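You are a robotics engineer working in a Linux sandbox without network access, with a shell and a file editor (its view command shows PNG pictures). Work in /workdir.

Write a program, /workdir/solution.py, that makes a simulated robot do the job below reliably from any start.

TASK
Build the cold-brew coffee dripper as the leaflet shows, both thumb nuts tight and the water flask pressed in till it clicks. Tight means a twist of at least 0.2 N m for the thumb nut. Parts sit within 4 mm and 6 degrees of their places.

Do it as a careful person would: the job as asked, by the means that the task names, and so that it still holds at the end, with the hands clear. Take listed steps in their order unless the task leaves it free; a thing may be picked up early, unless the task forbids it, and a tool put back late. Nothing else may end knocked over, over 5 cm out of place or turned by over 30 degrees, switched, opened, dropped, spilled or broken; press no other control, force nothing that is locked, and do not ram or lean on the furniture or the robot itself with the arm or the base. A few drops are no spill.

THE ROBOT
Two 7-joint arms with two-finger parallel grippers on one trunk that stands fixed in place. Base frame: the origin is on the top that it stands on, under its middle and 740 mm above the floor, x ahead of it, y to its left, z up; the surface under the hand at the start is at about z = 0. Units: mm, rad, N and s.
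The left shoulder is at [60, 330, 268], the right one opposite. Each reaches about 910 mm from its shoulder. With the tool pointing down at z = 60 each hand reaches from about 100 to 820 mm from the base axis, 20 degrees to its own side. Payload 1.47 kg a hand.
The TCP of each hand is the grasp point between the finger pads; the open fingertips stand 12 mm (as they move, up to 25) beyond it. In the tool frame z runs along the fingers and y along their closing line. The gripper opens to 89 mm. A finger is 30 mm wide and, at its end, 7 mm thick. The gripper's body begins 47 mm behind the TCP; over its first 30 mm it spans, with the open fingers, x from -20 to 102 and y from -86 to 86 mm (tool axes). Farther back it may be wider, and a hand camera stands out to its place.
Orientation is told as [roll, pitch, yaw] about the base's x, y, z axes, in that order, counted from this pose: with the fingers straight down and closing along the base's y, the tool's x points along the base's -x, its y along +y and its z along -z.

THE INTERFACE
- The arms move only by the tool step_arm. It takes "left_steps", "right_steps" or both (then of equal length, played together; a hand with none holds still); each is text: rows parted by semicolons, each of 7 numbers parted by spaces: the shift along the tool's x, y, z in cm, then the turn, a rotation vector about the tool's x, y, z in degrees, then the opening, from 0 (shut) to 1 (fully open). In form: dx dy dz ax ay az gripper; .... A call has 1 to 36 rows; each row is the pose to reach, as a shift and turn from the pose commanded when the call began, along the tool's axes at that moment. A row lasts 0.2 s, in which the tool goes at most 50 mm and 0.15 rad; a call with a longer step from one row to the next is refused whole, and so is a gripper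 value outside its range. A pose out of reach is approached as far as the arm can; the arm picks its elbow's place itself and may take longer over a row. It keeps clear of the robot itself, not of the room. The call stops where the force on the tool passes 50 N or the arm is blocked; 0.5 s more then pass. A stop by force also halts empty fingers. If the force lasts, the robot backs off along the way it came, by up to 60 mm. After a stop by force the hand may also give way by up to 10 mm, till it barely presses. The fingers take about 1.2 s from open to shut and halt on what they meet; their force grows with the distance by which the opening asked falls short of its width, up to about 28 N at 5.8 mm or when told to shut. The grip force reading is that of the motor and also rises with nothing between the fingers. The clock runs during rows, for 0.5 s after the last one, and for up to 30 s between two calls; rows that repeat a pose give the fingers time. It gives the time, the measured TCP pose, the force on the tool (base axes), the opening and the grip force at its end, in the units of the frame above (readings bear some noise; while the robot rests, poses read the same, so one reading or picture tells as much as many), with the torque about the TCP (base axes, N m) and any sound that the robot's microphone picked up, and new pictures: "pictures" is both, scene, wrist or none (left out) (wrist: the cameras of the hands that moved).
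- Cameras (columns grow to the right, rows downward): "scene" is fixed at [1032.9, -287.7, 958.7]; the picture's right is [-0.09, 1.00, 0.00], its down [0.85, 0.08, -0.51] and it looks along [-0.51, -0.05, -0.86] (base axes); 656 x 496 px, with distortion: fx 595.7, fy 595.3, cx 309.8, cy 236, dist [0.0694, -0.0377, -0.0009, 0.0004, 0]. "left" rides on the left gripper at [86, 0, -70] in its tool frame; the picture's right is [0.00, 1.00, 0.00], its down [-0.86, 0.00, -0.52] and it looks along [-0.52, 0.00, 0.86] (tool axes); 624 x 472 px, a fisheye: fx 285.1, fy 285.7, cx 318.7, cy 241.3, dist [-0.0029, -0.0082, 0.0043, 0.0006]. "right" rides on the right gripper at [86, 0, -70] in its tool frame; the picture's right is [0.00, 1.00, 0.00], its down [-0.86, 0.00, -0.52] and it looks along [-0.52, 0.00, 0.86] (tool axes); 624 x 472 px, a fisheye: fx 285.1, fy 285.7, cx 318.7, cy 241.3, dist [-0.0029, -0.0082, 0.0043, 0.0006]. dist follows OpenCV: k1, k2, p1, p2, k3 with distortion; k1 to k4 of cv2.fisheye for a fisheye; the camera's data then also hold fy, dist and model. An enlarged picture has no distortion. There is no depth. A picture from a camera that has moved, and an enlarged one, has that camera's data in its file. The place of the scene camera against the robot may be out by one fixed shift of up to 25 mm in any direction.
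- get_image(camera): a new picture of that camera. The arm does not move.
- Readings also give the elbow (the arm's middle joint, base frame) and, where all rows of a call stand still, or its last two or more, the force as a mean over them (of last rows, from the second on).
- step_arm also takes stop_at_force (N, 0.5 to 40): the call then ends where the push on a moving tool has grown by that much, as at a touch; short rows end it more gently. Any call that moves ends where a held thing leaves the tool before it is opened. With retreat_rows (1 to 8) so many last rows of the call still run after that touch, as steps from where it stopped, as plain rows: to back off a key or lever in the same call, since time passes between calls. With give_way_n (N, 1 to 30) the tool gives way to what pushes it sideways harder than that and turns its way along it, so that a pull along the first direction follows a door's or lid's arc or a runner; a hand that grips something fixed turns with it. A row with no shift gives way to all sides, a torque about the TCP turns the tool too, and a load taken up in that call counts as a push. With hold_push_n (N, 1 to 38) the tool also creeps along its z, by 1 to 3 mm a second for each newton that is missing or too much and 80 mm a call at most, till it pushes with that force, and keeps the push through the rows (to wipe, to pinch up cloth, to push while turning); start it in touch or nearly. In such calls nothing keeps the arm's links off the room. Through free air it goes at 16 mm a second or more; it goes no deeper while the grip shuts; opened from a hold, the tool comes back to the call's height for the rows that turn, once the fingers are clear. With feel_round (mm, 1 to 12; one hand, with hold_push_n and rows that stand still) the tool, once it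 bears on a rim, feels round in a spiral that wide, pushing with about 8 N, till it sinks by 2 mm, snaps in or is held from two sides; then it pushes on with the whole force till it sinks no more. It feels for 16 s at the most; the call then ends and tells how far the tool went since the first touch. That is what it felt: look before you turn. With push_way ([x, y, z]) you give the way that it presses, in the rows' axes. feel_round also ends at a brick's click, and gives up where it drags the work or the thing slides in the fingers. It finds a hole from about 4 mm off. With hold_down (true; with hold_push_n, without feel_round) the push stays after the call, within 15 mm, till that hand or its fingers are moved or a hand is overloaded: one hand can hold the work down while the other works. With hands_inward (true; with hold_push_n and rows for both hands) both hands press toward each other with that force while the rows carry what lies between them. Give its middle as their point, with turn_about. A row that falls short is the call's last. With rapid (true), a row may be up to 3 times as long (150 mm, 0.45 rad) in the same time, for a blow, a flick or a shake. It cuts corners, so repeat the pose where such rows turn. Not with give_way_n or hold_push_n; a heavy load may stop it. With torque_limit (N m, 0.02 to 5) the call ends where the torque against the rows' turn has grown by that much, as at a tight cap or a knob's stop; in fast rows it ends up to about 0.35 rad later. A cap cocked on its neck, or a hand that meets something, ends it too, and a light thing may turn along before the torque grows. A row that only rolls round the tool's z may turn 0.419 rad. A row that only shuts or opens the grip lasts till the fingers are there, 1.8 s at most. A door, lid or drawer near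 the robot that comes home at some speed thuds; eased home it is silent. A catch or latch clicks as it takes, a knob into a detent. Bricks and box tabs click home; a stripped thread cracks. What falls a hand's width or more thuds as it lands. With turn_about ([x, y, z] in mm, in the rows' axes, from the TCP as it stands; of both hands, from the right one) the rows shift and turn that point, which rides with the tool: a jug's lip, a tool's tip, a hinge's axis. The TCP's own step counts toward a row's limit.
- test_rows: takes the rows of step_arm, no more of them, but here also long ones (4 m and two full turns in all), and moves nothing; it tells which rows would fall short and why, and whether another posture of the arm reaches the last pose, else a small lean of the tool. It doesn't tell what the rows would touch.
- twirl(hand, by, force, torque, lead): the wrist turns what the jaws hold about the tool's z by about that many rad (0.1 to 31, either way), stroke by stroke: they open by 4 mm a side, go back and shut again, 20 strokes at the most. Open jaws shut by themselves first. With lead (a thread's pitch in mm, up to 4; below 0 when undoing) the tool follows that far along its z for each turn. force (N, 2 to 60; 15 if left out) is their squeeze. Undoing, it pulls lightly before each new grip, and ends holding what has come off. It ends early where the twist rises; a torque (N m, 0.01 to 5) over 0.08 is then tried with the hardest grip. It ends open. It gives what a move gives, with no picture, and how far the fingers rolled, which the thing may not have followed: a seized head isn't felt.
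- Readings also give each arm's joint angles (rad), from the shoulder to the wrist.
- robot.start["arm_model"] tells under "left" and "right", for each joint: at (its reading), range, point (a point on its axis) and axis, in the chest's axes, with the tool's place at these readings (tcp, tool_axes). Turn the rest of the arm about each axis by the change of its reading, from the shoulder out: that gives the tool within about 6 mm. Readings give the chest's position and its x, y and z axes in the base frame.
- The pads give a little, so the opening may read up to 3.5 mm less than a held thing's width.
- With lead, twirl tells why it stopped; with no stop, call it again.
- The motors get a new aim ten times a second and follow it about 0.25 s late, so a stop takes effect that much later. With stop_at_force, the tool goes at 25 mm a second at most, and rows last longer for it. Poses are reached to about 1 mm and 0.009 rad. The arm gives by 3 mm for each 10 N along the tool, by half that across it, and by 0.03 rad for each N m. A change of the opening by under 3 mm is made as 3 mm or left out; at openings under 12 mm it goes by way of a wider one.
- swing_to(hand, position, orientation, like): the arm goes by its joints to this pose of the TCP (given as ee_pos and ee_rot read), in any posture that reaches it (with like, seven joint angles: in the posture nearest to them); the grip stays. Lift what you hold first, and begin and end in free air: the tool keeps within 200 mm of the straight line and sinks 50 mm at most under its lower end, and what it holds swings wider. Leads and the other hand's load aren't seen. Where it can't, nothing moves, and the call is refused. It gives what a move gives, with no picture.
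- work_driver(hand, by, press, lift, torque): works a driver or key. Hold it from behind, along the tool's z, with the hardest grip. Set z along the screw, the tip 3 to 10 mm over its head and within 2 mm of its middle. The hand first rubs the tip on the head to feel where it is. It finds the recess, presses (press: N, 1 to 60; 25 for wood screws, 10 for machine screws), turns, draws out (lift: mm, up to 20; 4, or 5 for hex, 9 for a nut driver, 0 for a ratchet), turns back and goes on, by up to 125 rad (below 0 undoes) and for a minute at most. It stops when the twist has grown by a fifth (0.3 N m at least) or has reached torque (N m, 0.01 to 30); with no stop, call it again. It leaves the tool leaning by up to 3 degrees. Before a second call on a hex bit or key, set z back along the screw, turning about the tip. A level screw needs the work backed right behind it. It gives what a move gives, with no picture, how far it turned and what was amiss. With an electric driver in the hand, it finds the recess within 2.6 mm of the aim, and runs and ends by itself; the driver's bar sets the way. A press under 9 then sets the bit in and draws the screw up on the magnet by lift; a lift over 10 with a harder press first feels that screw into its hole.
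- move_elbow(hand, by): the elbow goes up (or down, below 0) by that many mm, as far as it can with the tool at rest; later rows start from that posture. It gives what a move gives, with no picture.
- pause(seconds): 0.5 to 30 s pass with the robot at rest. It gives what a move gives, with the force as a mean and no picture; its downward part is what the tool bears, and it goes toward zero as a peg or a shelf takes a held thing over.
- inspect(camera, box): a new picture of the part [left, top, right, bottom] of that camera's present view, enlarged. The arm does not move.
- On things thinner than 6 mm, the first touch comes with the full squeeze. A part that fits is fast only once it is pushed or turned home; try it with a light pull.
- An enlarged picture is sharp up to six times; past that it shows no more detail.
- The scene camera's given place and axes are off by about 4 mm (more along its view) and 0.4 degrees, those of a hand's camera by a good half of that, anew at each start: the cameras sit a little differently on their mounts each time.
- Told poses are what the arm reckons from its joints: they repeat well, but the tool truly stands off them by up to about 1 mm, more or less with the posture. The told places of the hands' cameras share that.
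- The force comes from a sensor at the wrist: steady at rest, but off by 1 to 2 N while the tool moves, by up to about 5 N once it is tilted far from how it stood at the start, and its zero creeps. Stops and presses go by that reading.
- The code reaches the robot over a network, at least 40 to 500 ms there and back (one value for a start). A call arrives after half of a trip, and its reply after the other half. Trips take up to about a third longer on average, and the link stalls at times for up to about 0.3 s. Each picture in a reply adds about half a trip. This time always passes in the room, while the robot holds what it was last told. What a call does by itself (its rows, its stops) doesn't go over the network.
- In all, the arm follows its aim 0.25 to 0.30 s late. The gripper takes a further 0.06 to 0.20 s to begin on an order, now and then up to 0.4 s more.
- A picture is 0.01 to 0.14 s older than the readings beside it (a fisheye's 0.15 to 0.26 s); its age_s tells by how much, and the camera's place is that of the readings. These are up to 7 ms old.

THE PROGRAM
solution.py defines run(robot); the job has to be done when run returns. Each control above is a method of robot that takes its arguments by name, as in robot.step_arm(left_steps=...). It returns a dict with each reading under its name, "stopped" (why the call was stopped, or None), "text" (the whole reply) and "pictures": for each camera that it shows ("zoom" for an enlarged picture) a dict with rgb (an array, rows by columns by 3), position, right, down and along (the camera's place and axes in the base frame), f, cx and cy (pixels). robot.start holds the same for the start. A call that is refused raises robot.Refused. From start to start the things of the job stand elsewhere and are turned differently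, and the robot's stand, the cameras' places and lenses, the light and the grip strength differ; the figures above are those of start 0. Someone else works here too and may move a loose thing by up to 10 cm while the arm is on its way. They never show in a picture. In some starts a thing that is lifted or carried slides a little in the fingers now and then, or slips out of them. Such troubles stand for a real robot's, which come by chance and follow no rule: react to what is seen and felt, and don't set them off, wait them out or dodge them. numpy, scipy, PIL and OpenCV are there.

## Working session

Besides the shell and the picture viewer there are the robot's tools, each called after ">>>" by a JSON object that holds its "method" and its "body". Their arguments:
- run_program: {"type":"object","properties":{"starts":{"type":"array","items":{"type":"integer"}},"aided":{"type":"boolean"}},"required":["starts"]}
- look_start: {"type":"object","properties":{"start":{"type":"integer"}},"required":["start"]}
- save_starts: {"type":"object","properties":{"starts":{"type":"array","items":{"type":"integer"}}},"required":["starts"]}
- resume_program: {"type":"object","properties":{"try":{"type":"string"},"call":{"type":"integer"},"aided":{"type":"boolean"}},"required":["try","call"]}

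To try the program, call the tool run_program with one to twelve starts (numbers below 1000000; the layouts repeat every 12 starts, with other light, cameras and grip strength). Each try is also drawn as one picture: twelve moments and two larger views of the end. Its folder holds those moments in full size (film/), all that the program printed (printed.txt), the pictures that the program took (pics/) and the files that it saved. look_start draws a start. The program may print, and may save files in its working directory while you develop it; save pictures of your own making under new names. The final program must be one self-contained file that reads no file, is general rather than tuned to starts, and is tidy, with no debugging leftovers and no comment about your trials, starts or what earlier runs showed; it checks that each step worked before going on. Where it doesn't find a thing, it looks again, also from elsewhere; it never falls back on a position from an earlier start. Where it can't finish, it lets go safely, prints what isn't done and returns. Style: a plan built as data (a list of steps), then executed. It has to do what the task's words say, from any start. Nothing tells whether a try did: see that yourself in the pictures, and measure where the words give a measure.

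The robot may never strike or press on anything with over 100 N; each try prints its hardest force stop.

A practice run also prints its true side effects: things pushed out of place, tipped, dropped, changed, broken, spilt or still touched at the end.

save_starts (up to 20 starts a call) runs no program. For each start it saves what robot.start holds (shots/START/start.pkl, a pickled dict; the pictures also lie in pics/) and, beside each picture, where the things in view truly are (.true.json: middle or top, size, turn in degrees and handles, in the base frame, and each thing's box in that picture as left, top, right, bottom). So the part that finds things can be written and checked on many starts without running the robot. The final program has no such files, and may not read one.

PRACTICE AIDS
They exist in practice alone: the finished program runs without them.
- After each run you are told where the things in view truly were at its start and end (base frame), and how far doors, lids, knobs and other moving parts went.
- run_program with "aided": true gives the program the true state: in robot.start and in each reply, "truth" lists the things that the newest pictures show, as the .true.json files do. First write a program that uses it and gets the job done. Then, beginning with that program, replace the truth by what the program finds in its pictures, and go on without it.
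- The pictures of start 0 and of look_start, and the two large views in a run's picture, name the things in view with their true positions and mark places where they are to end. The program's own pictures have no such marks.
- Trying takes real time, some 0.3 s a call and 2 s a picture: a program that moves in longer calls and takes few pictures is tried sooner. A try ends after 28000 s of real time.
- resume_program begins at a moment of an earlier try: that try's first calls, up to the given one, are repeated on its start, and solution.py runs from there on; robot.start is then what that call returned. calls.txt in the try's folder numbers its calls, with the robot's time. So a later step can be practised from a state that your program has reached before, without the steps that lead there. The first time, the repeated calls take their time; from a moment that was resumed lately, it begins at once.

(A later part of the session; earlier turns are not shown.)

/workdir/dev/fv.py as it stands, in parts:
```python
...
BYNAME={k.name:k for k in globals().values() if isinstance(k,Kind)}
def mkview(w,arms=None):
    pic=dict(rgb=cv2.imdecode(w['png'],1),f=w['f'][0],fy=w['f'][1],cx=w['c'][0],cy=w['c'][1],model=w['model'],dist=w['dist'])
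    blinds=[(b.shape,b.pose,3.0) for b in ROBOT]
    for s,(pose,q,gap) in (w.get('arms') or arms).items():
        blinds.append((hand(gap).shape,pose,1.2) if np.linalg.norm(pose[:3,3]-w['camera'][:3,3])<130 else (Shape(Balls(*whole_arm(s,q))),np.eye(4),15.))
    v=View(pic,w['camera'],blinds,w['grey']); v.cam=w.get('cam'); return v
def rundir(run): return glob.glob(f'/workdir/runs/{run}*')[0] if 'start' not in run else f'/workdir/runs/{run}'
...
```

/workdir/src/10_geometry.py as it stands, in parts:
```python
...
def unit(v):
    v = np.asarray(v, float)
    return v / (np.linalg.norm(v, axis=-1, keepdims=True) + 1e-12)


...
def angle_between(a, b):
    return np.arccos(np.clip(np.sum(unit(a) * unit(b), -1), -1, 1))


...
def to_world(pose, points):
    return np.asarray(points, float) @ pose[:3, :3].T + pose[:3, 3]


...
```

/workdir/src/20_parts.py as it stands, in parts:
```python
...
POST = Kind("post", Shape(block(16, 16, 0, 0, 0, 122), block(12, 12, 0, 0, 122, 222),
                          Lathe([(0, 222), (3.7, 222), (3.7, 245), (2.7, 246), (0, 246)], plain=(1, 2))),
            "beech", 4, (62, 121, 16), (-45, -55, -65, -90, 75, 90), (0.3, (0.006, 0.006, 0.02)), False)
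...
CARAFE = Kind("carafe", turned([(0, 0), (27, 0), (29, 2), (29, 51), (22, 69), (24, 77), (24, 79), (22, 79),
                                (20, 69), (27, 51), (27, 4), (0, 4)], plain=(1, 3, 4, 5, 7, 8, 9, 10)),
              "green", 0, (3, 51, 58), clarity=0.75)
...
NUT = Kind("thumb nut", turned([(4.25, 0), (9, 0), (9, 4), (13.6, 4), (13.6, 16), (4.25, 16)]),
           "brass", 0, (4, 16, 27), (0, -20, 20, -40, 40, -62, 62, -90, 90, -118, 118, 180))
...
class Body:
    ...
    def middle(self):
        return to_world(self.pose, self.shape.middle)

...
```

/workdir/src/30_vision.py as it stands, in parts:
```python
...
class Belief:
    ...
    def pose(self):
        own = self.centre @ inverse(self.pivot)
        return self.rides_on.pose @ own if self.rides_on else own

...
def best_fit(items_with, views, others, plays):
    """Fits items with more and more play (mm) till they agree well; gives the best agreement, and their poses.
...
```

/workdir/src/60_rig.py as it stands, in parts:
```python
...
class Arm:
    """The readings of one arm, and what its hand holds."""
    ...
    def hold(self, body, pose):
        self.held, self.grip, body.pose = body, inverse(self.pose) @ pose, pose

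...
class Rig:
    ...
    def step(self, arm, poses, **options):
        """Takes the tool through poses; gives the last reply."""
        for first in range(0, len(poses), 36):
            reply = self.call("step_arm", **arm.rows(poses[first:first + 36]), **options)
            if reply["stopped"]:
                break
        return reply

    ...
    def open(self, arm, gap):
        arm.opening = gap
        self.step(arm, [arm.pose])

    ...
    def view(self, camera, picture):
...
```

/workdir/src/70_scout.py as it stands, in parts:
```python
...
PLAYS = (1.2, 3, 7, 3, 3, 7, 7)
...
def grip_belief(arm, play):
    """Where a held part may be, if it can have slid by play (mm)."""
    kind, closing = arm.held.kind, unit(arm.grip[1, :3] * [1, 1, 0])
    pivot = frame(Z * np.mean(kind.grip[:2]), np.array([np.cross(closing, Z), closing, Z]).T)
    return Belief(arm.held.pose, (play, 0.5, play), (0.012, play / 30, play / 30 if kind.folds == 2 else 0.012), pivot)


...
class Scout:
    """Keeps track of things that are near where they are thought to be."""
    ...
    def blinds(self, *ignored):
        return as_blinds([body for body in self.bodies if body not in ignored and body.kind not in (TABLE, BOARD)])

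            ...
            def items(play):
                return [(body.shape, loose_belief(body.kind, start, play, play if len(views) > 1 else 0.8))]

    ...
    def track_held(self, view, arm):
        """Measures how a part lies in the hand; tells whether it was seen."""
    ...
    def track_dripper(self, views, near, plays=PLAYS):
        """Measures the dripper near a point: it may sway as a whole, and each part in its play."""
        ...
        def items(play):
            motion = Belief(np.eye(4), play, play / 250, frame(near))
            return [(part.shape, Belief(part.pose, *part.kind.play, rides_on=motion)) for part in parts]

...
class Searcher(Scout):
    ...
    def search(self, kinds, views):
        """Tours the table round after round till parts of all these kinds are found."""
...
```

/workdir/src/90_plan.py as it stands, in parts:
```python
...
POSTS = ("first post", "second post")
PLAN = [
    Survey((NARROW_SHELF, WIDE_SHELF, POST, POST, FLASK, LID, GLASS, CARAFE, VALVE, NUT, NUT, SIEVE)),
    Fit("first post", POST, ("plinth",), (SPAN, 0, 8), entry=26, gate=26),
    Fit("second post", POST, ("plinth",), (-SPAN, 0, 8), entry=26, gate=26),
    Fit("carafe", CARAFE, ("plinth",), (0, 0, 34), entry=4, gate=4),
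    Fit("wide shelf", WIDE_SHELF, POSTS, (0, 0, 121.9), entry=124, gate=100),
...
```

```bash
cd /workdir/dev; cat fv.py; python3 fv.py 021_start31 3 36 37 38 40 42 45
```

```text
"""fv.py run cols idx... : overlay logged fits"""
from sv import *
BYNAME={k.name:k for k in globals().values() if isinstance(k,Kind)}
def mkview(w,arms=None):
    pic=dict(rgb=cv2.imdecode(w['png'],1),f=w['f'][0],fy=w['f'][1],cx=w['c'][0],cy=w['c'][1],model=w['model'],dist=w['dist'])
    blinds=[(b.shape,b.pose,3.0) for b in ROBOT]
    for s,(pose,q,gap) in (w.get('arms') or arms).items():
        blinds.append((hand(gap).shape,pose,1.2) if np.linalg.norm(pose[:3,3]-w['camera'][:3,3])<130 else (Shape(Balls(*whole_arm(s,q))),np.eye(4),15.))
    v=View(pic,w['camera'],blinds,w['grey']); v.cam=w.get('cam'); return v
def rundir(run): return glob.glob(f'/workdir/runs/{run}*')[0] if 'start' not in run else f'/workdir/runs/{run}'
def getfit(run,i,F={}):
    if run not in F: F[run]=L(rundir(run)+'/fits.pkl')
    e=F[run][i]
    return e,[mkview(w,e['arms']) for w in e['views']]
def overlay(v,items,spacing=2.5):
    im=np.clip(v.rgb*1.3,0,255).astype('u1')
    for k,(s,p) in enumerate(items):
        pts,_=visible_edges(s,p,v,[(a,b,.5) for j,(a,b) in enumerate(items) if j!=k],spacing)
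        for u in v.project(to_world(p,pts)): cv2.circle(im,tuple(int(round(a*16)) for a in u),14,[(255,0,0),(0,255,0),(0,255,255),(255,0,255)][k%4],-1,cv2.LINE_AA,4)
    return im
if __name__=='__main__':
    ims=[]; run=sys.argv[1]
    for i in sys.argv[3:]:
        if ':' in i: run,i=i.split(':')
        e,vs=getfit(run,int(i))
        for v in vs[:2]:
            im=overlay(v,[(BYNAME[n].shape,p) for n,p,*_ in e['items']])
            cv2.putText(im,f"{i} {e['tag']} "+' '.join('%.2f'%a for a in e['ag']),(4,20),0,.7,(255,255,0),2,cv2.LINE_AA); ims.append(im)
    tile(ims,int(sys.argv[2]),size=min(624,1800//int(sys.argv[2])))
```

View /workdir/pics/m.png

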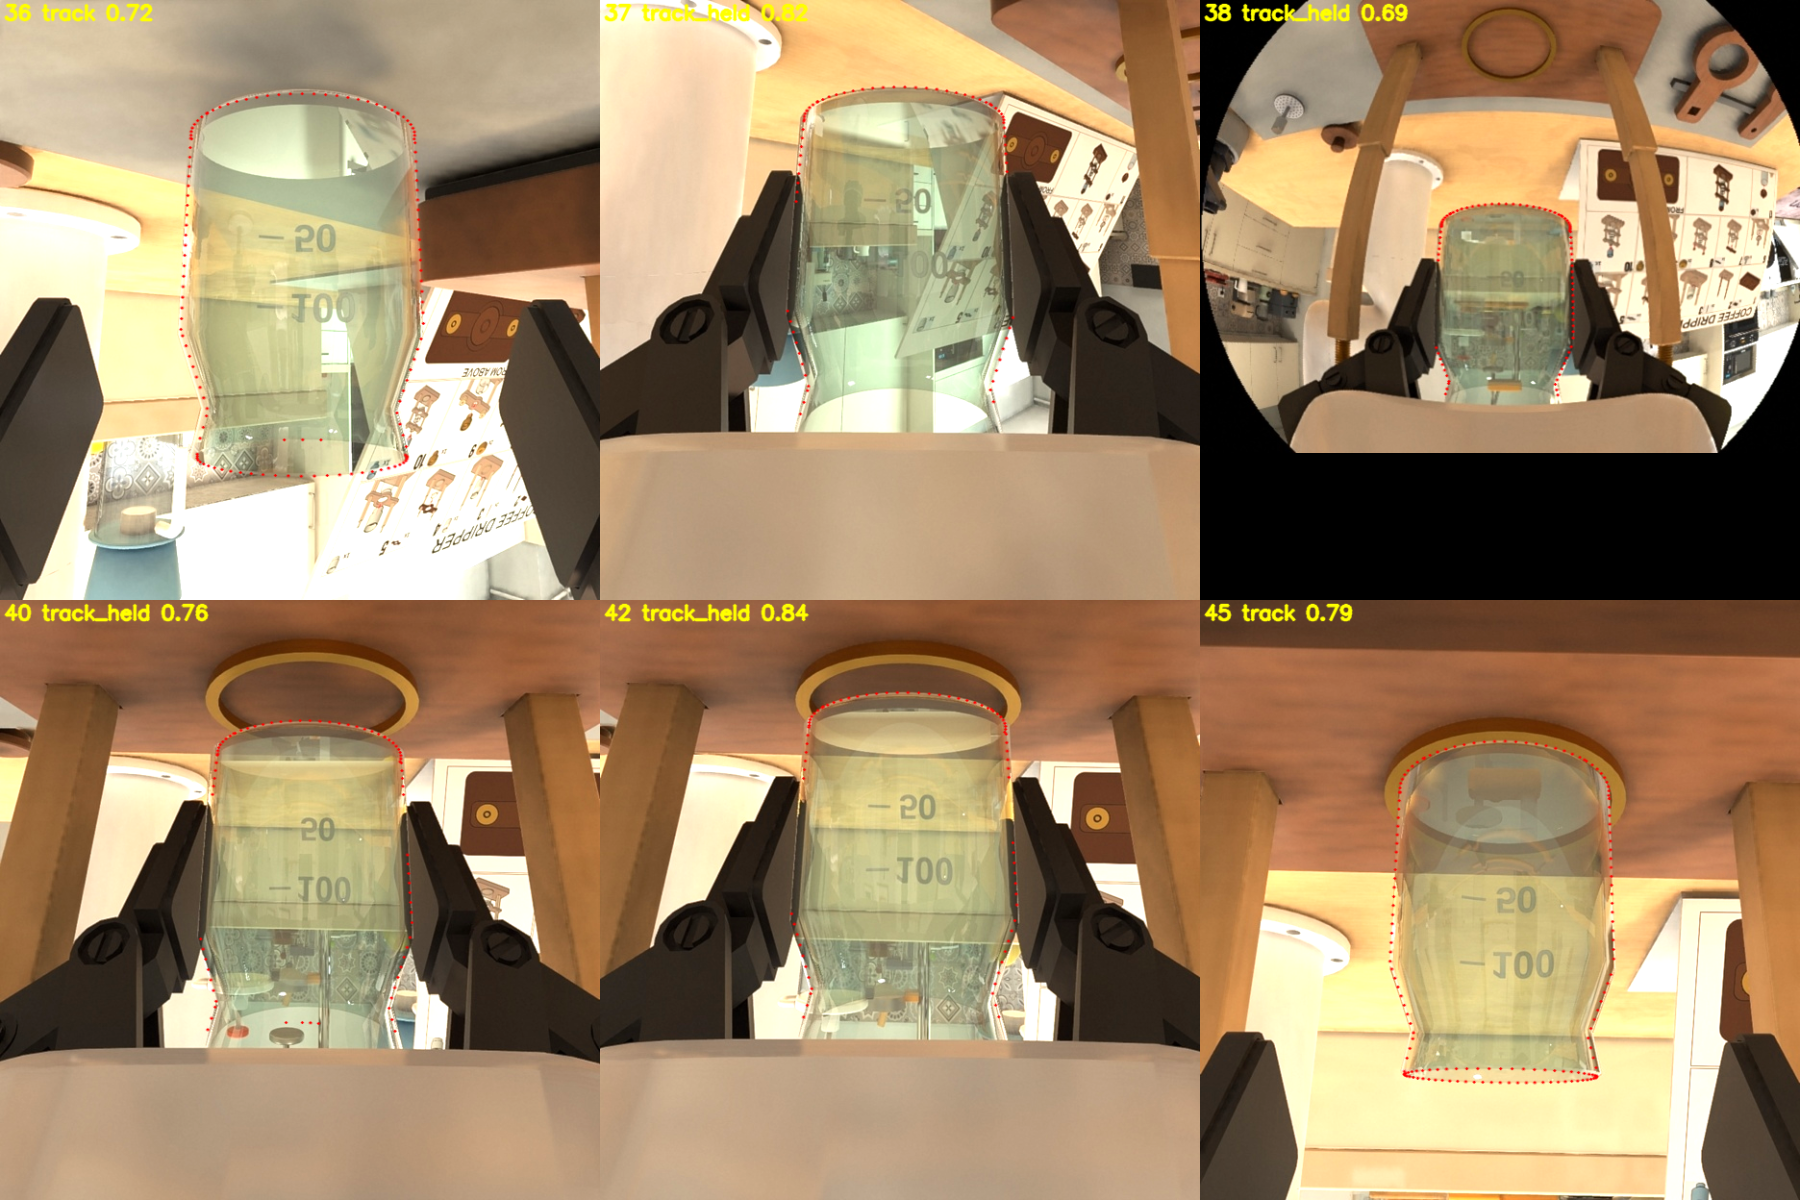

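View /workdir/runs/021_start38/film.png

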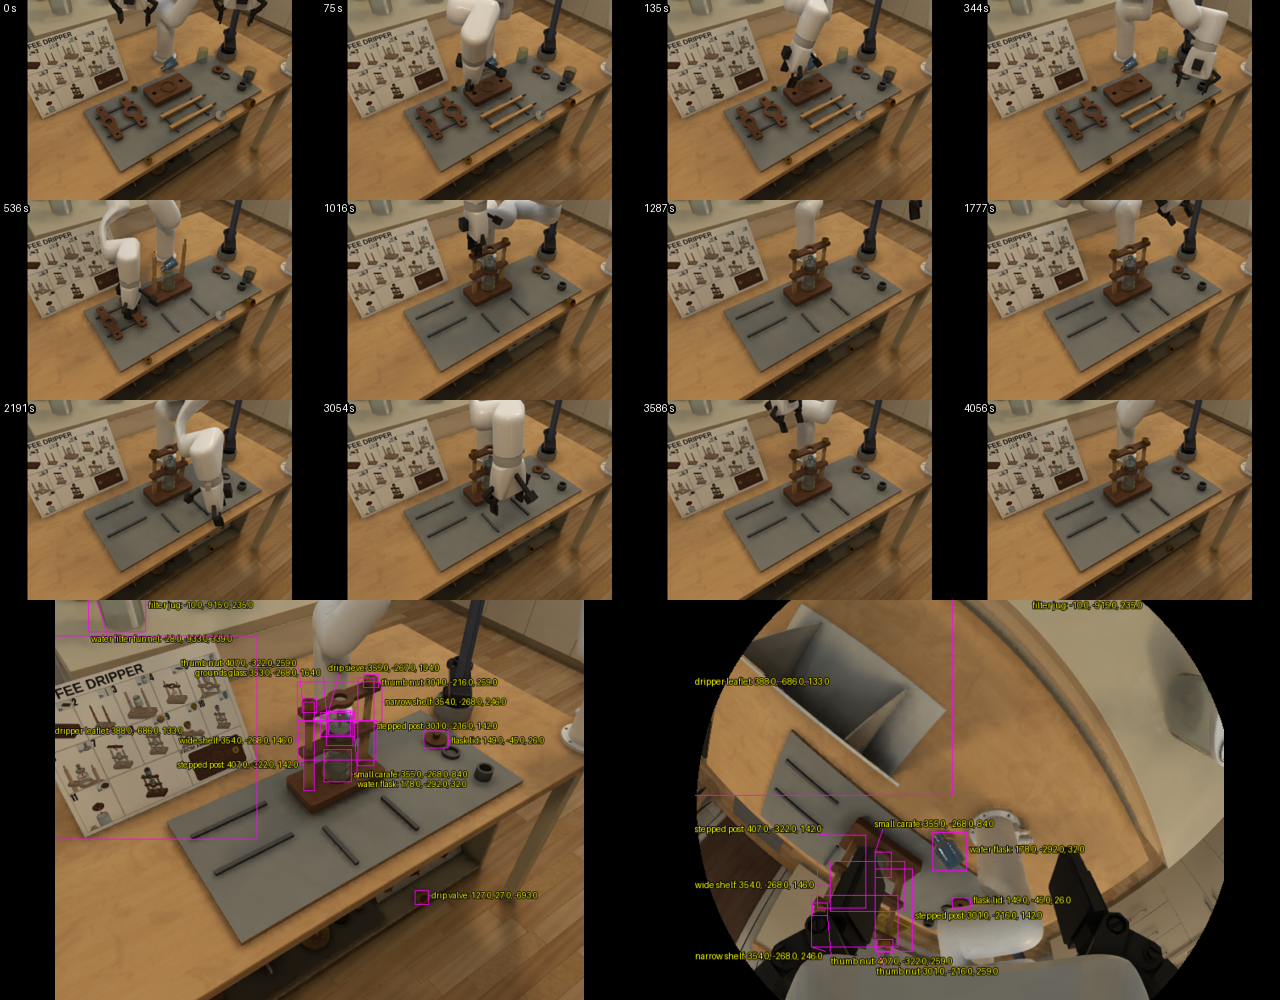

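```bash
cd /workdir; cat > dev/st1.py <<'EOF'
import glob,re,sys,collections
D=collections.defaultdict(list)
for f in sorted(sum([glob.glob(f'/workdir/runs/{r}*/log.txt') for r in sys.argv[1:]],[])):
    s=f.split('start')[1].split('/')[0]; step=None
    for l in open(f):
        if l.startswith('====='): step=l[6:].strip().replace('first ','').replace('second ',''); D[step].append(f'\n  {s}:')
        elif 'stop at' in l[:12]: D[step].append('stop '+l.split()[2])
        elif 'seated?' in l: D[step].append(re.sub(r'\s+',' ',re.sub(r'(\.\d)\d',r'\1',l.strip()[8:])))
        elif 'first touch' in l: D[step].append('FEEL'+l.split('first touch:')[1].split(']')[0]+']')
        elif l.startswith('SETBACK'): D[step].append(l.strip()[:50])
for k,v in D.items():
    if 'find' in k: continue
    print('##',k,' '.join(v).replace('\n  ',' | '))
EOF
python3 dev/st1.py 021; grep -h "feel_round" runs/021_start28/log.txt | cut -c1-420 | head -4
```

```text
## set in the post  | 28: stop 25.50 FEEL [0.8, -1.0, -26.0] stop -0.20 [-2.7 -1.7 -0.1] 1.2 [-0.4 0.5 -0.3] 0.1  | 28: stop 24.73 FEEL [-0.9, -2.2, -25.9] stop -0.84 [-3.1 -2.1 -0.2] 1.3 [-0.1 0.1 0.1] 0.1  | 31: stop -0.34 [-1.8 -0.9 0.1] 0.9  | 31: stop 26.48 FEEL [0.1, 1.7, -21.5] stop 4.98 FEEL [-6.1, -3.3, -4.1] stop 0.67 [-0.8 -1.4 0.8] 0.4  | 36: stop 25.18 FEEL [1.9, 3.0, -1.0] stop 24.69 FEEL [-2.2, 0.6, -1.0] stop 23.70 FEEL [-1.4, -1.3, -0.7] stop 22.81 stop 25.41 FEEL [-1.1, -0.8, -26.0] stop -0.44 [-2.4 -2.5 -0.1] 1.0 [ 0.1 0.0 -0.2] 0.1  | 36: stop 25.30 FEEL [-1.4, -2.2, -26.1] stop -0.50 [-1.8 -0.8 -0.3] 0.7  | 38: stop 25.56 FEEL [-1.2, -1.0, -25.9] stop -0.29 [-2.1 -1.6 -0.0] 1.0  | 38: stop 0.39 [-2.0 2.2 0.1] 1.1  | 39: stop 25.90 FEEL [0.0, -0.5, -26.2] stop -0.01 [-0.5 -0.4 0.0] 0.5  | 39: stop 0.59 [-1.5 -1.0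 0.1] 0.7  | 42: stop -0.25 [-2.1 -1.7 -0.0] 1.1  | 42: stop 0.08 [-2.4 -2.2 -0.0] 1.3 [ 0.2 0.5 -0.0] 0.0  | 45: stop 24.66 FEEL [-2.8, 0.3, -0.5] stop 24.02 FEEL [1.8, -2.0, -26.7] stop -2.44 [-4.7 -3.3 -2.2] 2.6 [-0.1 0.2 -0.2] 0.1  | 45: stop 24.14 FEEL [0.3, -1.1, -26.3] stop -1.72 [-0.9 -0.6 -0.6] 0.7
## set in the carafe  | 28: stop 2.37 [2.7 3.5 2.5 ] 4.4 [3.1 3.7 2.5] 4.7 SETBACK the carafe doesn't sit right  | 28: [3.1 3.7 2.5] 4.7 stop 2.63 FEEL [-0.9, 0.0, -2.5] stop 0.20 [-0.7 0.8 0. ] 0.1  | 31: stop 1.90 [2.7 3.1 2.0] 4.3 [3.0 3.2 2.6] 4.5 SETBACK the carafe doesn't sit right  | 31: [3.0 3.2 2.6] 4.5 stop 2.51 FEEL [-0.9, 0.0, -2.2] stop 0.01 [-1.2 -0.0 0.0] 0.2  | 36: stop 2.77 FEEL [-3.3, 0.2, -1.0] stop 1.59 [-0.9 0.2 2.3] 0.6  | 38: stop 2.48 [1.8 1.5 0.2] 0.1  | 39: stop 2.80 FEEL [-2.8, 0.2, -0.9] stop 1.80 [-2.0 -1.1 0.1] 0.2  | 42: stop 2.26 [-0.7 0.6 1.1] 2.6  | 45: stop 1.12 [0.2 1.2 1.0] 2.3
## set in the wide shelf  | 28: stop -0.02 [ 0.6 -0.9 0.5] 0.1  | 31: stop 0.44 [ 0.5 -0.0 0.5] 0.2  | 36: stop 0.29 [0.3 0.3 0.3] 0.1  | 38: stop 0.45 [ 0.7 -0.5 0.4] 0.2  | 39: stop 0.26 [-0.0 0.3 0.2] 0.7  | 42: stop 0.39 [ 0.5 -0.2 0.3] 0.1  | 45: stop 92.85 stop -0.05 [ 0.5 -0.4 0.8] 0.3
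## set in the grounds glass  | 28: stop 0.73 [-0.3 -0.1 0.5] 0.2  | 31: stop 0.49 [-0.1 0.0 -0.0] 0.2  | 36: stop 0.77 [-0.2 0.2 0. ] 0.2  | 38: stop 0.49 [-0.9 0.3 -0.0] 0.2  | 39: stop 0.27 [-0.1 0.0 -0.1] 0.2  | 42: stop 0.47 [-0.1 -0.4 -0.0] 0.3  | 45: stop 0.64 [ 0.8 2.5 -0.5] 0.4
## set in the sieve  | 28: stop 0.06 [-0.2 -0.3 -0.1 ] 1.0  | 31: stop -0.27 [-0.1 -0.1 -0.3] 0.3  | 36: stop 0.11 [-0.0 -0.0 -0.2] 0.9  | 38: stop 0.03 [-0.6 -0.8 -0.2] 0.6  | 39: stop 0.05 [0.4 0.4 0.8] 0.8  | 42: stop 0.26 [-0.6 0.2 -0.0] 1.1  | 45: stop -0.23 [ 0.0 -0.8 -0.4 ] 0.9
## set in the narrow shelf  | 28: stop 0.49 [-0.4 -0.9 0.6] 0.1  | 31: stop -0.11 [0.0 0.9 0.6] 0.0  | 36: stop -0.49 [0.3 0.3 0.4] 0.1  | 38: stop 0.58 [-0.3 -0.1 0.5] 0.1  | 39: stop 0.25 [ 0.6 -0.1 0.7] 0.1  | 42: stop 0.50 [-0.2 0.2 0.7 ] 0.0  | 45: stop 0.08 [0.5 0.3 0.6] 0.1
## set in the nut  | 28: stop 9.14  | 28: stop 8.56  | 31: stop 9.52  | 31: stop 15.43 FEEL [-1.7, 2.4, 0.0] stop 15.23 FEEL [-1.5, 1.2, 0.0] stop 15.03 FEEL [-2.1, 2.1, 0.0] stop 14.83 stop 8.82 [-0.5 -0.7 -0.4] 0.3  | 36: stop 8.79  | 36: stop 8.94  | 38: stop 8.98  | 38: stop 8.61  | 39: stop 9.06  | 39: stop 7.94  | 42: stop 9.40  | 42: stop 15.96 FEEL [2.1, 1.3, -7.1] stop 8.66  | 45: stop 8.72  | 45: stop 8.13
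## tighten the nut  | 28: [0.1 0.3 0.3] 0.3  | 28: [-0.2 -1.5 1.4] 0.4  | 31: [-0.4 -0.2 0.4] 0.5  | 31: [-0.3 -1.3 1.1] 0.2  | 36: [-0.2 -0.2 0.3] 0.1  | 36: [-0.5 -0.9 0.9] 0.2  | 38: [-0.0 -1.3 1.1] 0.3  | 38: [ 0.1 -0.8 0.4] 0.2  | 39: [-0.4 -0.6 0.8] 0.1  | 39: [-0.4 -1.3 0.5] 0.0  | 42: [0.3 0.2 0.5] 0.3  | 42: [-0.3 -0.1 0.9] 0.1  | 45: [0.5 0.5 1.4] 0.4  | 45: [ 1.7 -3.5 1.4] 0.3 [-0.9 -1.5 0.9] 0.5
## make sure that the nut is still tight  | 28: [-0.0 -0.6 0.4] 0.2  | 31: [-0.1 -0.6 0.4] 0.2  | 36: [ 0.8 -2.0 0.6 ] 0.0  | 38: [ 0.2 -0.6 0.6 ] 0.1  | 39: [ 0.0 -1.7 0.9] 0.0  | 42: [-0.2 -0.6 0.5] 0.1  | 45: [-0.6 0.9 1.1] 0.4
## set in the valve  | 28: stop 0.08 [ 0.4 -0.4 0.9] 0.4  | 31: stop 0.18 [ 0.4 -0.4 0.8] 0.6  | 36: stop -0.00 [ 0.2 -0.0 0.1] 0.3  | 38: SETBACK the valve slipped out of the fingers  | 38: SETBACK can't find the valve  | 38: SETBACK can't find the valve  | 38: SETBACK can't find the valve  | 38: SETBACK can't find the valve  | 38: SETBACK can't find the valve  | 38: SETBACK can't find the valve  | 38: SETBACK can't find the valve  | 39: stop 0.00 [ 0.1 -0.7 -0.2] 0.1  | 42: stop 0.32 [ 0.3 -0.3 -0. ] 0.2  | 45: stop -0.09 [ 0.1 -0.0 -0.1] 0.3
## set in the flask  | 28: stop 2.00 [-0.0 -0.3 0.0] 0.2  | 31: SETBACK the flask has moved  | 31: stop 1.32 [ 0.1 0.0 -0. ] 0.1  | 36: stop 1.77 [-0.3 0.0 0.2] 0.3  | 39: stop 1.88 [ 0.1 -0.0 0.1] 0.2  | 42: SETBACK the right hand was held up  | 42: stop 1.75 [ 0.3 -0.7 0.3] 0.1  | 45: stop 1.57 [ 0.4 -0.5 -0.2] 0.1
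## press the flask in  | 28:  | 31:  | 36:  | 39:  | 42:  | 45:
## set in the lid  | 28: stop 1.14 [-0.5 0.5 0.4] 0.1  | 31: SETBACK the right hand was held up  | 31: stop 0.36 [0.4 0.5 0.6] 0.2  | 36: stop 0.33 [0.0 0.1 0.8] 0.0  | 39: stop 0.07 [-0.1 -0.4 0.8] 0.0  | 42: stop 0.57 [-2.5 3.2 5.2 ] 0.1 [ 0.0 -0.5 0.4] 0.0  | 45: stop -0.26 [ 0.2 0.3 -0.0] 0.3
   [173] t361 step_arm r {'right_steps': 2, 'hold_push_n': 10, 'feel_round': 3} -> [313.8, -204.2, 128.4] F[0.5, 0.3, 0.5] g16.0 stopped in row 2 (right hand): it sank and bears again, or is held from two sides ['the right tool went since the first touch: [0.8, -1.0, -26.0]']
   [218] t441 step_arm r {'right_steps': 2, 'hold_push_n': 10, 'feel_round': 3} -> [418.1, -312.6, 128.7] F[0.2, 0.9, 0.4] g16.0 stopped in row 2 (right hand): it sank and bears again, or is held from two sides ['the right tool went since the first touch: [-0.9, -2.2, -25.9]']
   [304] t596 step_arm r {'right_steps': 2, 'hold_push_n': 10, 'feel_round': 3} -> [356.3, -264.9, 85.9] F[-0.7, -1.4, 8.2] g57.7  ['the right tool went since the first touch: [-0.9, 0.0, -2.5]']
```

```bash
cd /workdir; for s in 42 31; do echo "### $s"; grep -B7 "SETBACK the right hand was held\|SETBACK the flask has" runs/021_start$s/log.txt | cut -c1-250; done; grep -l "left the tool" runs/0*/log.txt
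```

```text
### 42
   [508] t1416 swing_to r {} -> [246.8, -226.6, 512.2] F[0.5, -0.8, -0.2] g84.2  
   [509] t1418 swing_to r {} -> [194.2, -348.9, 209.3] F[0.2, -0.3, -0.7] g84.2  
  fit#135 track flask | 0.75 p1.2 [ 2.2 -2.9 -0.9] [-0.2  0.1  0.1]
   [512] t1428 step_arm r {'right_steps': 15, 'stop_at_force': 6} -> [166.5, -286.4, 84.2] F[-0.2, -0.1, -0.7] g84.2  
  fit#136 track flask | 0.79 p1.2 [0.2 0.  0.8] [-0.  0. -0.]
   [515] t1433 step_arm r {'right_steps': 9, 'stop_at_force': 6} -> [161.8, -274.7, 63.6] F[0.2, -0.3, -0.7] g84.2  
   [516] t1434 step_arm r {'right_steps': 3, 'stop_at_force': 6} -> [162.0, -274.7, 63.7] F[0.0, -0.4, -0.6] g84.2  
SETBACK the right hand was held up 
### 31
  fit#154 track valve | 0.92 p1.2 [-0.5 -0.8  0.5] [-0.5 -0.2  0. ]
   seated? [ 0.48 -0.47  0.81] 0.67
===== set in the flask
   [554] t1397 step_arm r {'right_steps': 1} -> [354.5, -269.5, 339.3] F[0.3, -0.1, 0.2] g83.5  
   [555] t1400 swing_to r {} -> [319.7, -82.3, 278.8] F[0.1, -0.1, 0.2] g83.5  
   [556] t1403 swing_to r {} -> [162.2, -2.4, 98.9] F[-0.2, 0.6, 0.3] g83.5  
  fit#155 track flask | 0.86 p7 [ -4.1 -10.5  -0. ] [-0.1 -0.2  0. ]
SETBACK the flask has moved 
--
   [599] t1478 step_arm r {'right_steps': 1} -> [355.3, -268.3, 423.1] F[0.1, -0.2, 0.1] g46.1  
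   [600] t1479 swing_to r {} -> [340.9, -276.3, 483.2] F[0.1, -0.5, 0.1] g46.1  
   [601] t1481 swing_to r {} -> [113.0, -175.7, 96.4] F[0.0, 0.2, 0.4] g46.1  
  fit#169 track lid | 0.93 p1.2 [-0.8 -0.9  0.5] [-0.4  0.3 -0. ]
   [604] t1484 step_arm r {'right_steps': 3, 'stop_at_force': 6} -> [107.7, -186.5, 74.4] F[0.0, 0.4, 0.2] g46.1  
  fit#170 track lid | 0.92 p1.2 [ 0.2  0.2 -0.1] [-0.2  0.1 -0. ]
   [607] t1488 step_arm r {'right_steps': 9, 'stop_at_force': 6} -> [101.3, -198.7, 43.3] F[-0.2, 0.5, 1.0] g46.4 stopped in row 9 (right hand): the force on the tool changed by as much as was asked 
SETBACK the right hand was held up 
runs/017_start33/log.txt
runs/021_start38/log.txt
```

```bash
cd /workdir; for s in 31 42; do echo "#### $s"; ./lg 021_start$s "xxx" 200 | awk '/===== set in the second nut/{p=1} /===== tighten the second/{p=0} p' | grep -v "swing_to" | tail -38; done
```

```text
#### 31
  fit#125 track_dripper plinth | 0.89 p1.2 [-0.2  0.1 -0.4] [-0.  0.  0.]
   miss [ -0.58  -0.43 -10.66] h 29.66 turn 0.47
   [473] t1062 step_arm r {3, 'saf': 5} -> [406.7, -322.7, 301.3] F[0.0, 0.0, -0.4] g26.9  
  fit#126 track_held thumb nut | 0.89 p1.2 [-0.1 -0.   0.1] [-0.   0.1 -0. ]
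  fit#127 track_dripper plinth | 0.87 p1.2 [ 0.3  0.2 -0.4] [ 0. -0.  0.]
   miss [ 1.5   1.62 -2.43] h 19.43 turn 0.47
   [476] t1064 step_arm r {1, 'saf': 5} -> [408.0, -320.9, 299.0] F[0.2, 0.0, -0.3] g26.9  
   [477] t1067 step_arm r {22, 'saf': 5} -> [409.0, -320.9, 297.2] F[0.0, -0.1, 0.3] g26.9 row 7 TOUCH 
   stop at 15.43 [ 0.  -0.1  0.3]
   [478] t1084 step_arm r {2, 'hold_push_n': 10, 'feel_round': 3} -> [408.1, -318.6, 297.4] F[0.0, -0.5, 6.9] g26.9  ['the right tool went since the first touch: [-1.7, 2.4, 0.0]']
   [479] t1086 step_arm r {20, 'saf': 5} -> [408.7, -318.8, 297.0] F[0.4, -0.2, 0.9] g26.9 row 6 TOUCH 
   stop at 15.23 [ 0.4 -0.2  0.9]
   [480] t1103 step_arm r {2, 'hold_push_n': 10, 'feel_round': 3} -> [406.6, -317.3, 296.9] F[0.5, 0.0, 6.6] g26.9  ['the right tool went since the first touch: [-1.5, 1.2, 0.0]']
   [481] t1105 step_arm r {20, 'saf': 5} -> [406.1, -316.5, 296.8] F[0.2, -0.2, 0.6] g26.9 row 6 TOUCH 
   stop at 15.03 [ 0.2 -0.2  0.6]
   [482] t1122 step_arm r {2, 'hold_push_n': 16, 'feel_round': 3} -> [404.8, -314.4, 296.7] F[0.7, -0.3, 6.6] g26.9  ['the right tool went since the first touch: [-2.1, 2.1, 0.0]']
   [483] t1124 step_arm r {19, 'saf': 5} -> [405.1, -314.6, 296.6] F[0.4, 0.0, 0.6] g26.9 row 6 TOUCH 
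   stop at 14.83 [0.4 0.  0.6]
   [484] t1126 step_arm r {6, 'saf': 25} -> [404.5, -313.6, 325.6] F[-0.2, -0.1, -0.7] g26.9  
  fit#128 track_held thumb nut | 0.90 p1.2 [0.3 0.  0.2] [-0.5  4.6 -0. ]
  fit#129 track_dripper plinth | 0.90 p1.2 [ 0.4 -0.   0.5] [-0.1  0.1  0.2]
   miss [ -0.29   0.41 -30.49] h 59.49 turn 4.63
   [488] t1131 step_arm r {7, 'saf': 5} -> [406.5, -322.7, 311.2] F[-0.1, 0.3, -0.7] g26.9  
  fit#130 track_held thumb nut | 0.90 p1.2 [-0.2 -0.1  0. ] [-0.1  0.1  0. ]
  fit#131 track_dripper plinth | 0.89 p1.2 [-0.2 -0.3 -0.1] [ 0.1 -0.1  0. ]
   miss [ -0.81  -0.82 -10.51] h 29.51 turn 0.21
   [491] t1134 step_arm r {3, 'saf': 5} -> [405.6, -323.3, 301.0] F[0.2, 0.1, -0.4] g26.9  
  fit#132 track_held thumb nut | 0.90 p1.2 [-0.1  0.   0.1] [0.  0.1 0. ]
  fit#133 track_dripper plinth | 0.89 p1.2 [-0.1  0.2 -0.4] [0.1 0.  0. ]
   miss [ 0.64  0.49 -2.72] h 19.72 turn 0.27
   [494] t1136 step_arm r {1, 'saf': 5} -> [406.5, -323.4, 298.0] F[-0.5, 0.2, -0.2] g26.9  
   [495] t1139 step_arm r {21, 'saf': 5} -> [406.8, -323.0, 290.2] F[-0.5, 0.1, 0.5] g26.9 row 11 TOUCH 
   stop at 8.82 [-0.5  0.1  0.5]
   [496] t1140 step_arm r {1} -> [406.8, -323.0, 290.1] F[-0.1, 0.1, 0.0] g53.1  
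   [497] t1143 step_arm r {6, 'saf': 8} -> [404.7, -322.5, 349.9] F[-0.2, 0.1, 0.0] g53.1  
  fit#134 track_dripper plinth | 0.90 p1.2 [ 0.2 -0.1  0.5] [-0.2  0.1  0.1]
  fit#135 track thumb nut | 0.88 p1.2 [-0.7 -0.5  0.2] [-0.2 -0.3  0. ]
   seated? [-0.57 -0.75 -0.47] 0.37
#### 42
RELAY
  fit#104 track thumb nut | 0.90 p1.2 [0.5 0.2 0.6] [ 1.  -0.9 -0.2]
   [410] t1069 step_arm r {3, 'saf': 6} -> [718.8, -276.1, 71.9] F[-0.1, -0.9, -0.5] g53.3  
  fit#105 track thumb nut | 0.90 p1.2 [-0.  -0.2  0. ] [-0. -0.  0.]
   [413] t1074 step_arm r {9, 'saf': 6} -> [719.1, -277.8, 36.9] F[-0.1, -1.0, -0.7] g53.3  
   [414] t1076 step_arm r {1} -> [719.2, -277.7, 37.2] F[-0.1, -0.9, -0.4] g26.6  
   [415] t1079 step_arm r {5, 'saf': 15} -> [719.6, -278.3, 87.6] F[-0.3, -1.0, -1.2] g26.6  
  fit#106 track_held thumb nut | 0.88 p1.2 [ 0.5 -0.3 -0.5] [ 0.2 -0.1 -0. ]
  fit#107 track_held thumb nut | 0.88 p1.2 [ 0.1  0.1 -0.1] [ 0.  -0.1  0. ]
   [424] t1093 step_arm r {6, 'saf': 5} -> [480.2, -181.0, 53.0] F[-0.1, -0.4, -1.1] g26.6  
   [425] t1097 step_arm r {15, 'saf': 5} -> [480.6, -181.0, 45.4] F[-0.4, -0.5, -0.3] g26.6 row 13 TOUCH 
   [426] t1098 step_arm r {1} -> [480.6, -181.0, 45.3] F[0.0, -0.6, -0.6] g53.3  
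   [427] t1102 step_arm r {6, 'saf': 8} -> [514.3, -200.6, 90.7] F[-0.4, -0.7, -0.5] g53.3  
  fit#108 track thumb nut | 0.92 p1.2 [ 0.5 -0.3 -0.1] [-0.3  0.2  0. ]
  fit#109 track thumb nut | 0.86 p1.2 [-0.7  1.1  1.6] [-0.2  0.1  0. ]
   [434] t1115 step_arm r {3, 'saf': 6} -> [474.8, -175.5, 78.9] F[-0.4, -1.3, -0.5] g53.3  
  fit#110 track thumb nut | 0.89 p1.2 [ 0.1 -0.1 -0.2] [-0.1 -0.1  0. ]
   [437] t1120 step_arm r {9, 'saf': 6} -> [474.2, -176.0, 44.3] F[-0.2, -1.1, -0.6] g53.3  
   [438] t1122 step_arm r {1} -> [474.3, -175.9, 44.5] F[0.0, -1.2, -0.3] g27.4  
   [439] t1125 step_arm r {5, 'saf': 15} -> [474.4, -176.4, 94.2] F[-0.6, -1.4, -1.1] g27.4  
  fit#111 track_held thumb nut | 0.90 p1.2 [-0.2 -0.3 -0. ] [-0.6 -0.1 -0. ]
  fit#112 track_held thumb nut | 0.90 p1.2 [-0.   0.2 -0.1] [ 0.1  0.  -0. ]
  fit#113 track_dripper plinth | 0.84 p1.2 [ 0.1 -1.1  0. ] [ 0.4 -0.4  0.1]
   miss [ -0.1   -1.47 -30.91] h 59.91 turn 0.09
   [448] t1138 step_arm r {7, 'saf': 5} -> [406.7, -322.7, 312.8] F[-0.3, -1.2, -1.2] g27.4  
  fit#114 track_held thumb nut | 0.89 p1.2 [-0.1 -0.   0.1] [-0.   0.1 -0. ]
  fit#115 track_dripper plinth | 0.87 p1.2 [-0.2  0.2 -0.4] [0. 0. 0.]
   miss [  0.1    0.92 -10.74] h 29.74 turn 0.10
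   [451] t1143 step_arm r {3, 'saf': 5} -> [407.2, -321.5, 302.2] F[-0.3, -1.1, -1.2] g27.4  
  fit#116 track_held thumb nut | 0.90 p1.2 [-0.   0.   0.1] [ 0.1  0.  -0. ]
  fit#117 track_dripper plinth | 0.93 p1.2 [-0.5 -0.2 -0.7] [-0.   0.1 -0. ]
   miss [-1.38 -0.99 -2.46] h 19.46 turn 0.08
   [454] t1146 step_arm r {1, 'saf': 5} -> [405.4, -323.0, 300.0] F[-0.1, -1.2, -1.0] g27.4  
   [455] t1149 step_arm r {22, 'saf': 5} -> [406.3, -323.0, 298.5] F[-0.4, -0.9, -0.3] g27.4 row 7 TOUCH 
   stop at 15.96 [-0.4 -0.9 -0.3]
   [456] t1156 step_arm r {2, 'hold_push_n': 10, 'feel_round': 3} -> [409.5, -321.0, 291.3] F[-1.0, -0.9, -0.1] g27.4 row 2 (right hand): it sank and bears again, or is held from two sides ['the right
   [457] t1158 step_arm r {13, 'saf': 5} -> [409.9, -320.3, 291.2] F[-1.0, -0.5, 0.1] g27.4 row 4 TOUCH 
   stop at 8.66 [-1.  -0.5  0.1]
```

```bash
cd /workdir/dev; cat > t23.py <<'EOF'
"""replay of line-up sequences; error of predicted tool xy against the seated tool xy"""
import re,v,types
from fv import *
exec(open('log.py').read(),v.__dict__)
STEPS={s.title:s for s in PLAN}
def cases(run):
    out=[];seq=[];step=None;last=None;pend=None;F=L(rundir(run)+'/fits.pkl');prev=None
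    for l in open(rundir(run)+'/log.txt'):
        if l.startswith('====='): step=STEPS[l[6:].strip()]
        m=re.match(r'\s+fit#(\d+) (\w+)',l)
        if m:
            i,tag=int(m[1]),m[2]
            if pend: out.append((*pend,i)); pend=None
            if tag=='track_held' and prev in('track','examine'): seq=[]
            if tag in('track_held','track_dripper'): seq.append(i)
            prev=tag
        m=re.search(r'step_arm (\w) .*-> (\[.*?\]) F(\[.*?\])',l)
        if m: last=(m[1],eval(m[2]),eval(m[3]))
        if 'feel_round' in l: seq.append(None)
        if l.strip().startswith('stop at') and float(l.split()[2])<step.rest+(2.5 if step.kind is not CARAFE else 3) and isinstance(step,Fit):
            s=list(seq)
            if s.count(None)<=1 and len([x for x in s if x is not None])<=7: pend=(step,[x for x in s if x is not None],last,s.count(None))
    return F,out
def replay(F,step,seq,last,felt,nxt):
    side={'r':'right','l':'left'}[last[0]]; e=F[seq[0]]
    arm=types.SimpleNamespace(side=side,pose=e['arms'][side][0]); arm.hold=lambda b,p:Arm.hold(arm,b,p)
    held=Body(step.kind,e['items'][0][2]); arm.hold(held,held.pose); arm.anchor=arm.grip
    sc=Scout.__new__(Scout); parts=None; k=0; hist=[]
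    for i in seq:
        e=F[i]; view=mkview(e['views'][0],e['arms']); arm.pose=e['arms'][side][0]; held.pose=arm.pose@arm.grip
        others=[Body(BYNAME[n],p) for n,p in e['bodies']]
        others.remove(min([b for b in others if b.kind is step.kind],key=lambda b:np.linalg.norm(b.middle-held.middle)))
        if e['tag']=='track_held':
            sc.bodies=others+[held]; sc.track_held(view,arm)
        else:
            if parts is None:
                parts=[Body(BYNAME[n],pr,np.eye(4)) for n,p,pr,*_ in e['items']]
                pl=parts[0]
                if step.kind is POST: hosts=[pl]
                elif step.kind is NUT: hosts=[min([b for b in parts if b.kind is POST],key=lambda b:np.linalg.norm(b.middle[:2]-held.middle[:2]))]
                elif step.hosts==POSTS: hosts=[b for b in parts if b.kind is POST]
                else: hosts=[b for b in parts if b.kind.name==step.hosts[0]]
            others=[b for b in others if not any(b.kind is p.kind and np.linalg.norm(b.middle-p.middle)<8 for p in parts)]
            sc.bodies=others+[held]+parts
            gate=lambda:np.mean([to_world(h.pose,step.place+step.gate*Z) for h in hosts],0)
            sc.track_dripper([view],gate(),PLAYS if k==0 else [CFG['later'][min(k-1,1)]]); k+=1
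            hist.append((arm.grip.copy(),gate()))
    tool=F[nxt]['arms'][side][0].copy() if step.kind is not NUT else arm.pose.copy(); tool[:3,3]=np.array(last[1])-np.array(last[2])*[.15,.15,0]
    eye=unit((view.eye-gate())*[1,1,0]); res=[]
    for grip,g in hist[-3:]:
        p=tool@grip; d=p[:3,3]+ (g[2]-p[2,3])*p[:3,2]*(step.kind.folds==2)*0-g
        res.append((d@eye,d@np.cross(Z,eye)))
    return np.array(res),np.degrees(angle_between(p[:3,2],Z))
CFG=dict(later=(1.2,1.2))
def job(run):
    F,cs=cases(run); out=[]
    for c in cs:
        if KINDS and c[0].kind.name not in KINDS: continue
        r,t=replay(F,*c); out.append((c[0].kind.name,run,r,t,c[3]))
    return out
KINDS=()
def evaluate(runs,verbose=False):
    from multiprocessing import Pool
    with Pool(2) as P: R=sum(P.map(job,runs),[])
    for kind in dict.fromkeys(r[0] for r in R):
        A=[r for r in R if r[0]==kind and len(r[2])==3]; E=np.array([r[2] for r in A])
        print(f"{kind:14s} n{len(A):2d} depth mean",E[:,:,0].mean(0).round(1),'rms',np.sqrt((E[:,:,0]**2).mean(0)).round(2),'max',np.abs(E[:,2,0]).max().round(1),'| side rms',np.sqrt((E[:,:,1]**2).mean(0)).round(2),'tilt',np.mean([r[3] for r in A]).round(1))
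        if verbose: print('    ',' '.join(f"{r[1][-2:]}{'F'*r[4]}:{r[2][2][0]:.1f}" for r in A))
RUNS=[f'021_start{s}' for s in (28,31,36,38,39,42,45)]+['017_start25']
if __name__=='__main__': evaluate(RUNS,True)
EOF
time python3 t23.py
```

```text
post           n13 depth mean [-1.8 -1.7 -1.2] rms [2.12 2.15 2.29] max 3.9 | side rms [0.43 0.41 0.38] tilt 1.3
     28F:1.7 28F:-3.5 31:0.0 36F:-3.2 38F:2.5 38:-0.3 39F:-1.6 39:-0.7 42:-0.1 42:-0.4 45F:-3.0 25F:-3.0 25F:-3.9
carafe         n 9 depth mean [-0.1 -1.1  0. ] rms [1.6  2.02 1.43] max 3.6 | side rms [1.37 1.48 1.48] tilt 0.5
     28F:0.1 31:0.4 31F:-0.6 36F:-1.0 38:-0.0 39F:-2.0 42:-0.2 45:3.6 25:0.2
wide shelf     n 7 depth mean [0.4 0.1 0.3] rms [0.61 0.4  0.5 ] max 0.9 | side rms [0.56 0.64 0.47] tilt 0.3
     28:0.9 31:0.2 36:-0.3 38:0.6 42:0.6 45F:-0.2 25:0.4
grounds glass  n 8 depth mean [0.4 0.4 0.3] rms [0.48 0.54 0.46] max 0.8 | side rms [0.45 0.44 0.38] tilt 0.2
     28:0.2 31:0.8 36:0.4 38:-0.2 39:0.5 42:0.8 45:-0.2 25:0.2
sieve          n 8 depth mean [0.7 0.7 0.6] rms [0.73 0.75 0.68] max 1.0 | side rms [0.52 0.44 0.43] tilt 0.3
     28:0.9 31:0.3 36:1.0 38:0.4 39:0.7 42:0.6 45:0.6 25:0.7
narrow shelf   n 8 depth mean [0.  0.2 0.4] rms [0.28 0.32 0.51] max 0.9 | side rms [0.49 0.55 0.55] tilt 0.2
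     28:0.3 31:0.6 36:0.2 38:0.9 39:-0.0 42:0.6 45:0.2 25:0.5
thumb nut      n14 depth mean [ 0.2 -0.   0.6] rms [1.2  1.23 1.48] max 4.8 | side rms [0.56 0.48 0.51] tilt 0.2
     28:1.0 28:1.6 31:-0.9 36:0.6 36:-0.0 38:0.8 38:-0.3 39:0.9 39:-0.7 42:-0.4 42F:4.8 45:0.1 45:0.9 25:-0.0
valve          n 7 depth mean [0.  0.2 0.1] rms [0.32 0.46 0.28] max 0.5 | side rms [0.53 0.51 0.39] tilt 0.2
     28:0.3 31:0.0 36:-0.0 39:-0.0 42:0.5 45:0.4 25:-0.3
flask          n 7 depth mean [-0.1 -0.   0.2] rms [0.39 0.37 0.57] max 0.8 | side rms [0.39 0.37 0.43] tilt 0.1
     28:0.7 31:0.8 36:-0.8 39:-0.1 42:-0.1 45:0.5 25:0.4
lid            n 7 depth mean [0.  0.2 0.5] rms [0.39 0.44 0.54] max 0.7 | side rms [0.46 0.42 0.54] tilt 0.2
     28:0.5 31:0.3 36:0.4 39:0.5 42:0.7 45:0.6 25:0.6
real	3m32.759s
user	6m55.675s
sys	0m0.489s
```

```bash
cd /workdir/dev; cat > t24.py <<'EOF'
import t23,v
from t23 import *
t23.KINDS=('post','carafe')
orig=Scout.track_held
def held(first,anch):
    def track_held(self,view,arm):
        body=arm.held
        if anch: arm.hold(body,arm.pose@arm.anchor)
        agreement,(pose,)=best_fit(lambda play:[(body.shape,grip_belief(arm,play))],[view],self.blinds(body),(*first,*PLAYS))
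        arm.hold(body,pose)
        return True
    return track_held
for sw,first,anch in ((.5,(),0),(.5,(.4,),0),(.5,(.4,),1),(.15,(.4,),1)):
    v.EDGE_SWELL=sw; Scout.track_held=held(first,anch); print('swell',sw,first,anch); evaluate(RUNS,True)
EOF
time python3 t24.py
```

```text
swell 0.5 () 0
post           n13 depth mean [-1.9 -1.6 -1.2] rms [2.18 2.17 2.3 ] max 3.9 | side rms [0.43 0.41 0.37] tilt 1.3
     28F:1.6 28F:-3.4 31:0.1 36F:-3.1 38F:2.7 38:-0.4 39F:-1.6 39:-0.5 42:-0.0 42:-0.4 45F:-3.0 25F:-3.3 25F:-3.9
carafe         n 9 depth mean [-1.3 -1.   0.1] rms [2.29 2.14 1.64] max 3.9 | side rms [1.55 1.41 1.42] tilt 0.6
     28F:-1.0 31:0.1 31F:1.2 36F:-1.4 38:-0.0 39F:-2.0 42:-0.3 45:3.9 25:0.5
swell 0.5 (0.4,) 0
post           n13 depth mean [-1.3 -1.1 -1.2] rms [1.75 1.61 1.56] max 2.8 | side rms [0.44 0.41 0.36] tilt 0.7
     28F:-1.6 28F:-1.9 31:0.0 36F:-2.3 38F:0.1 38:-0.7 39F:-1.4 39:-0.7 42:0.3 42:0.1 45F:-2.8 25F:-2.2 25F:-2.1
carafe         n 9 depth mean [-0.2 -0.4 -0.2] rms [1.24 1.58 1.06] max 2.1 | side rms [1.46 1.51 1.46] tilt 0.5
     28F:-0.7 31:1.2 31F:-0.5 36F:-1.2 38:-0.4 39F:-2.1 42:-0.1 45:1.0 25:1.1
swell 0.5 (0.4,) 1
post           n13 depth mean [-1.1 -0.6 -0.8] rms [1.63 1.16 1.43] max 3.0 | side rms [0.44 0.41 0.38] tilt 1.0
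     28F:-1.0 28F:-1.4 31:-0.2 36F:-1.7 38F:2.0 38:-0.2 39F:-1.5 39:-1.1 42:0.3 42:0.4 45F:-3.0 25F:-1.0 25F:-1.6
carafe         n 9 depth mean [0.1 0.4 1.1] rms [1.05 2.21 1.95] max 4.2 | side rms [1.48 1.62 1.48] tilt 1.4
     28F:1.2 31:2.6 31F:-0.6 36F:-0.8 38:0.2 39F:-0.5 42:2.1 45:4.2 25:1.4
swell 0.15 (0.4,) 1
post           n13 depth mean [-0.9 -0.7 -0.7] rms [1.3  1.18 1.26] max 2.0 | side rms [0.43 0.41 0.39] tilt 0.9
     28F:-1.2 28F:-1.5 31:-0.3 36F:-1.8 38F:2.0 38:-0.2 39F:-1.6 39:-1.2 42:0.2 42:0.2 45F:-1.1 25F:-1.1 25F:-1.7
carafe         n 9 depth mean [-0.5  0.3  1.3] rms [3.12 2.25 2.21] max 5.0 | side rms [1.46 1.61 1.53] tilt 1.7
     28F:1.2 31:2.6 31F:-0.6 36F:-0.8 38:2.2 39F:-0.7 42:2.2 45:5.0 25:0.5
real	1m8.880s
user	2m13.312s
sys	0m0.842s
```

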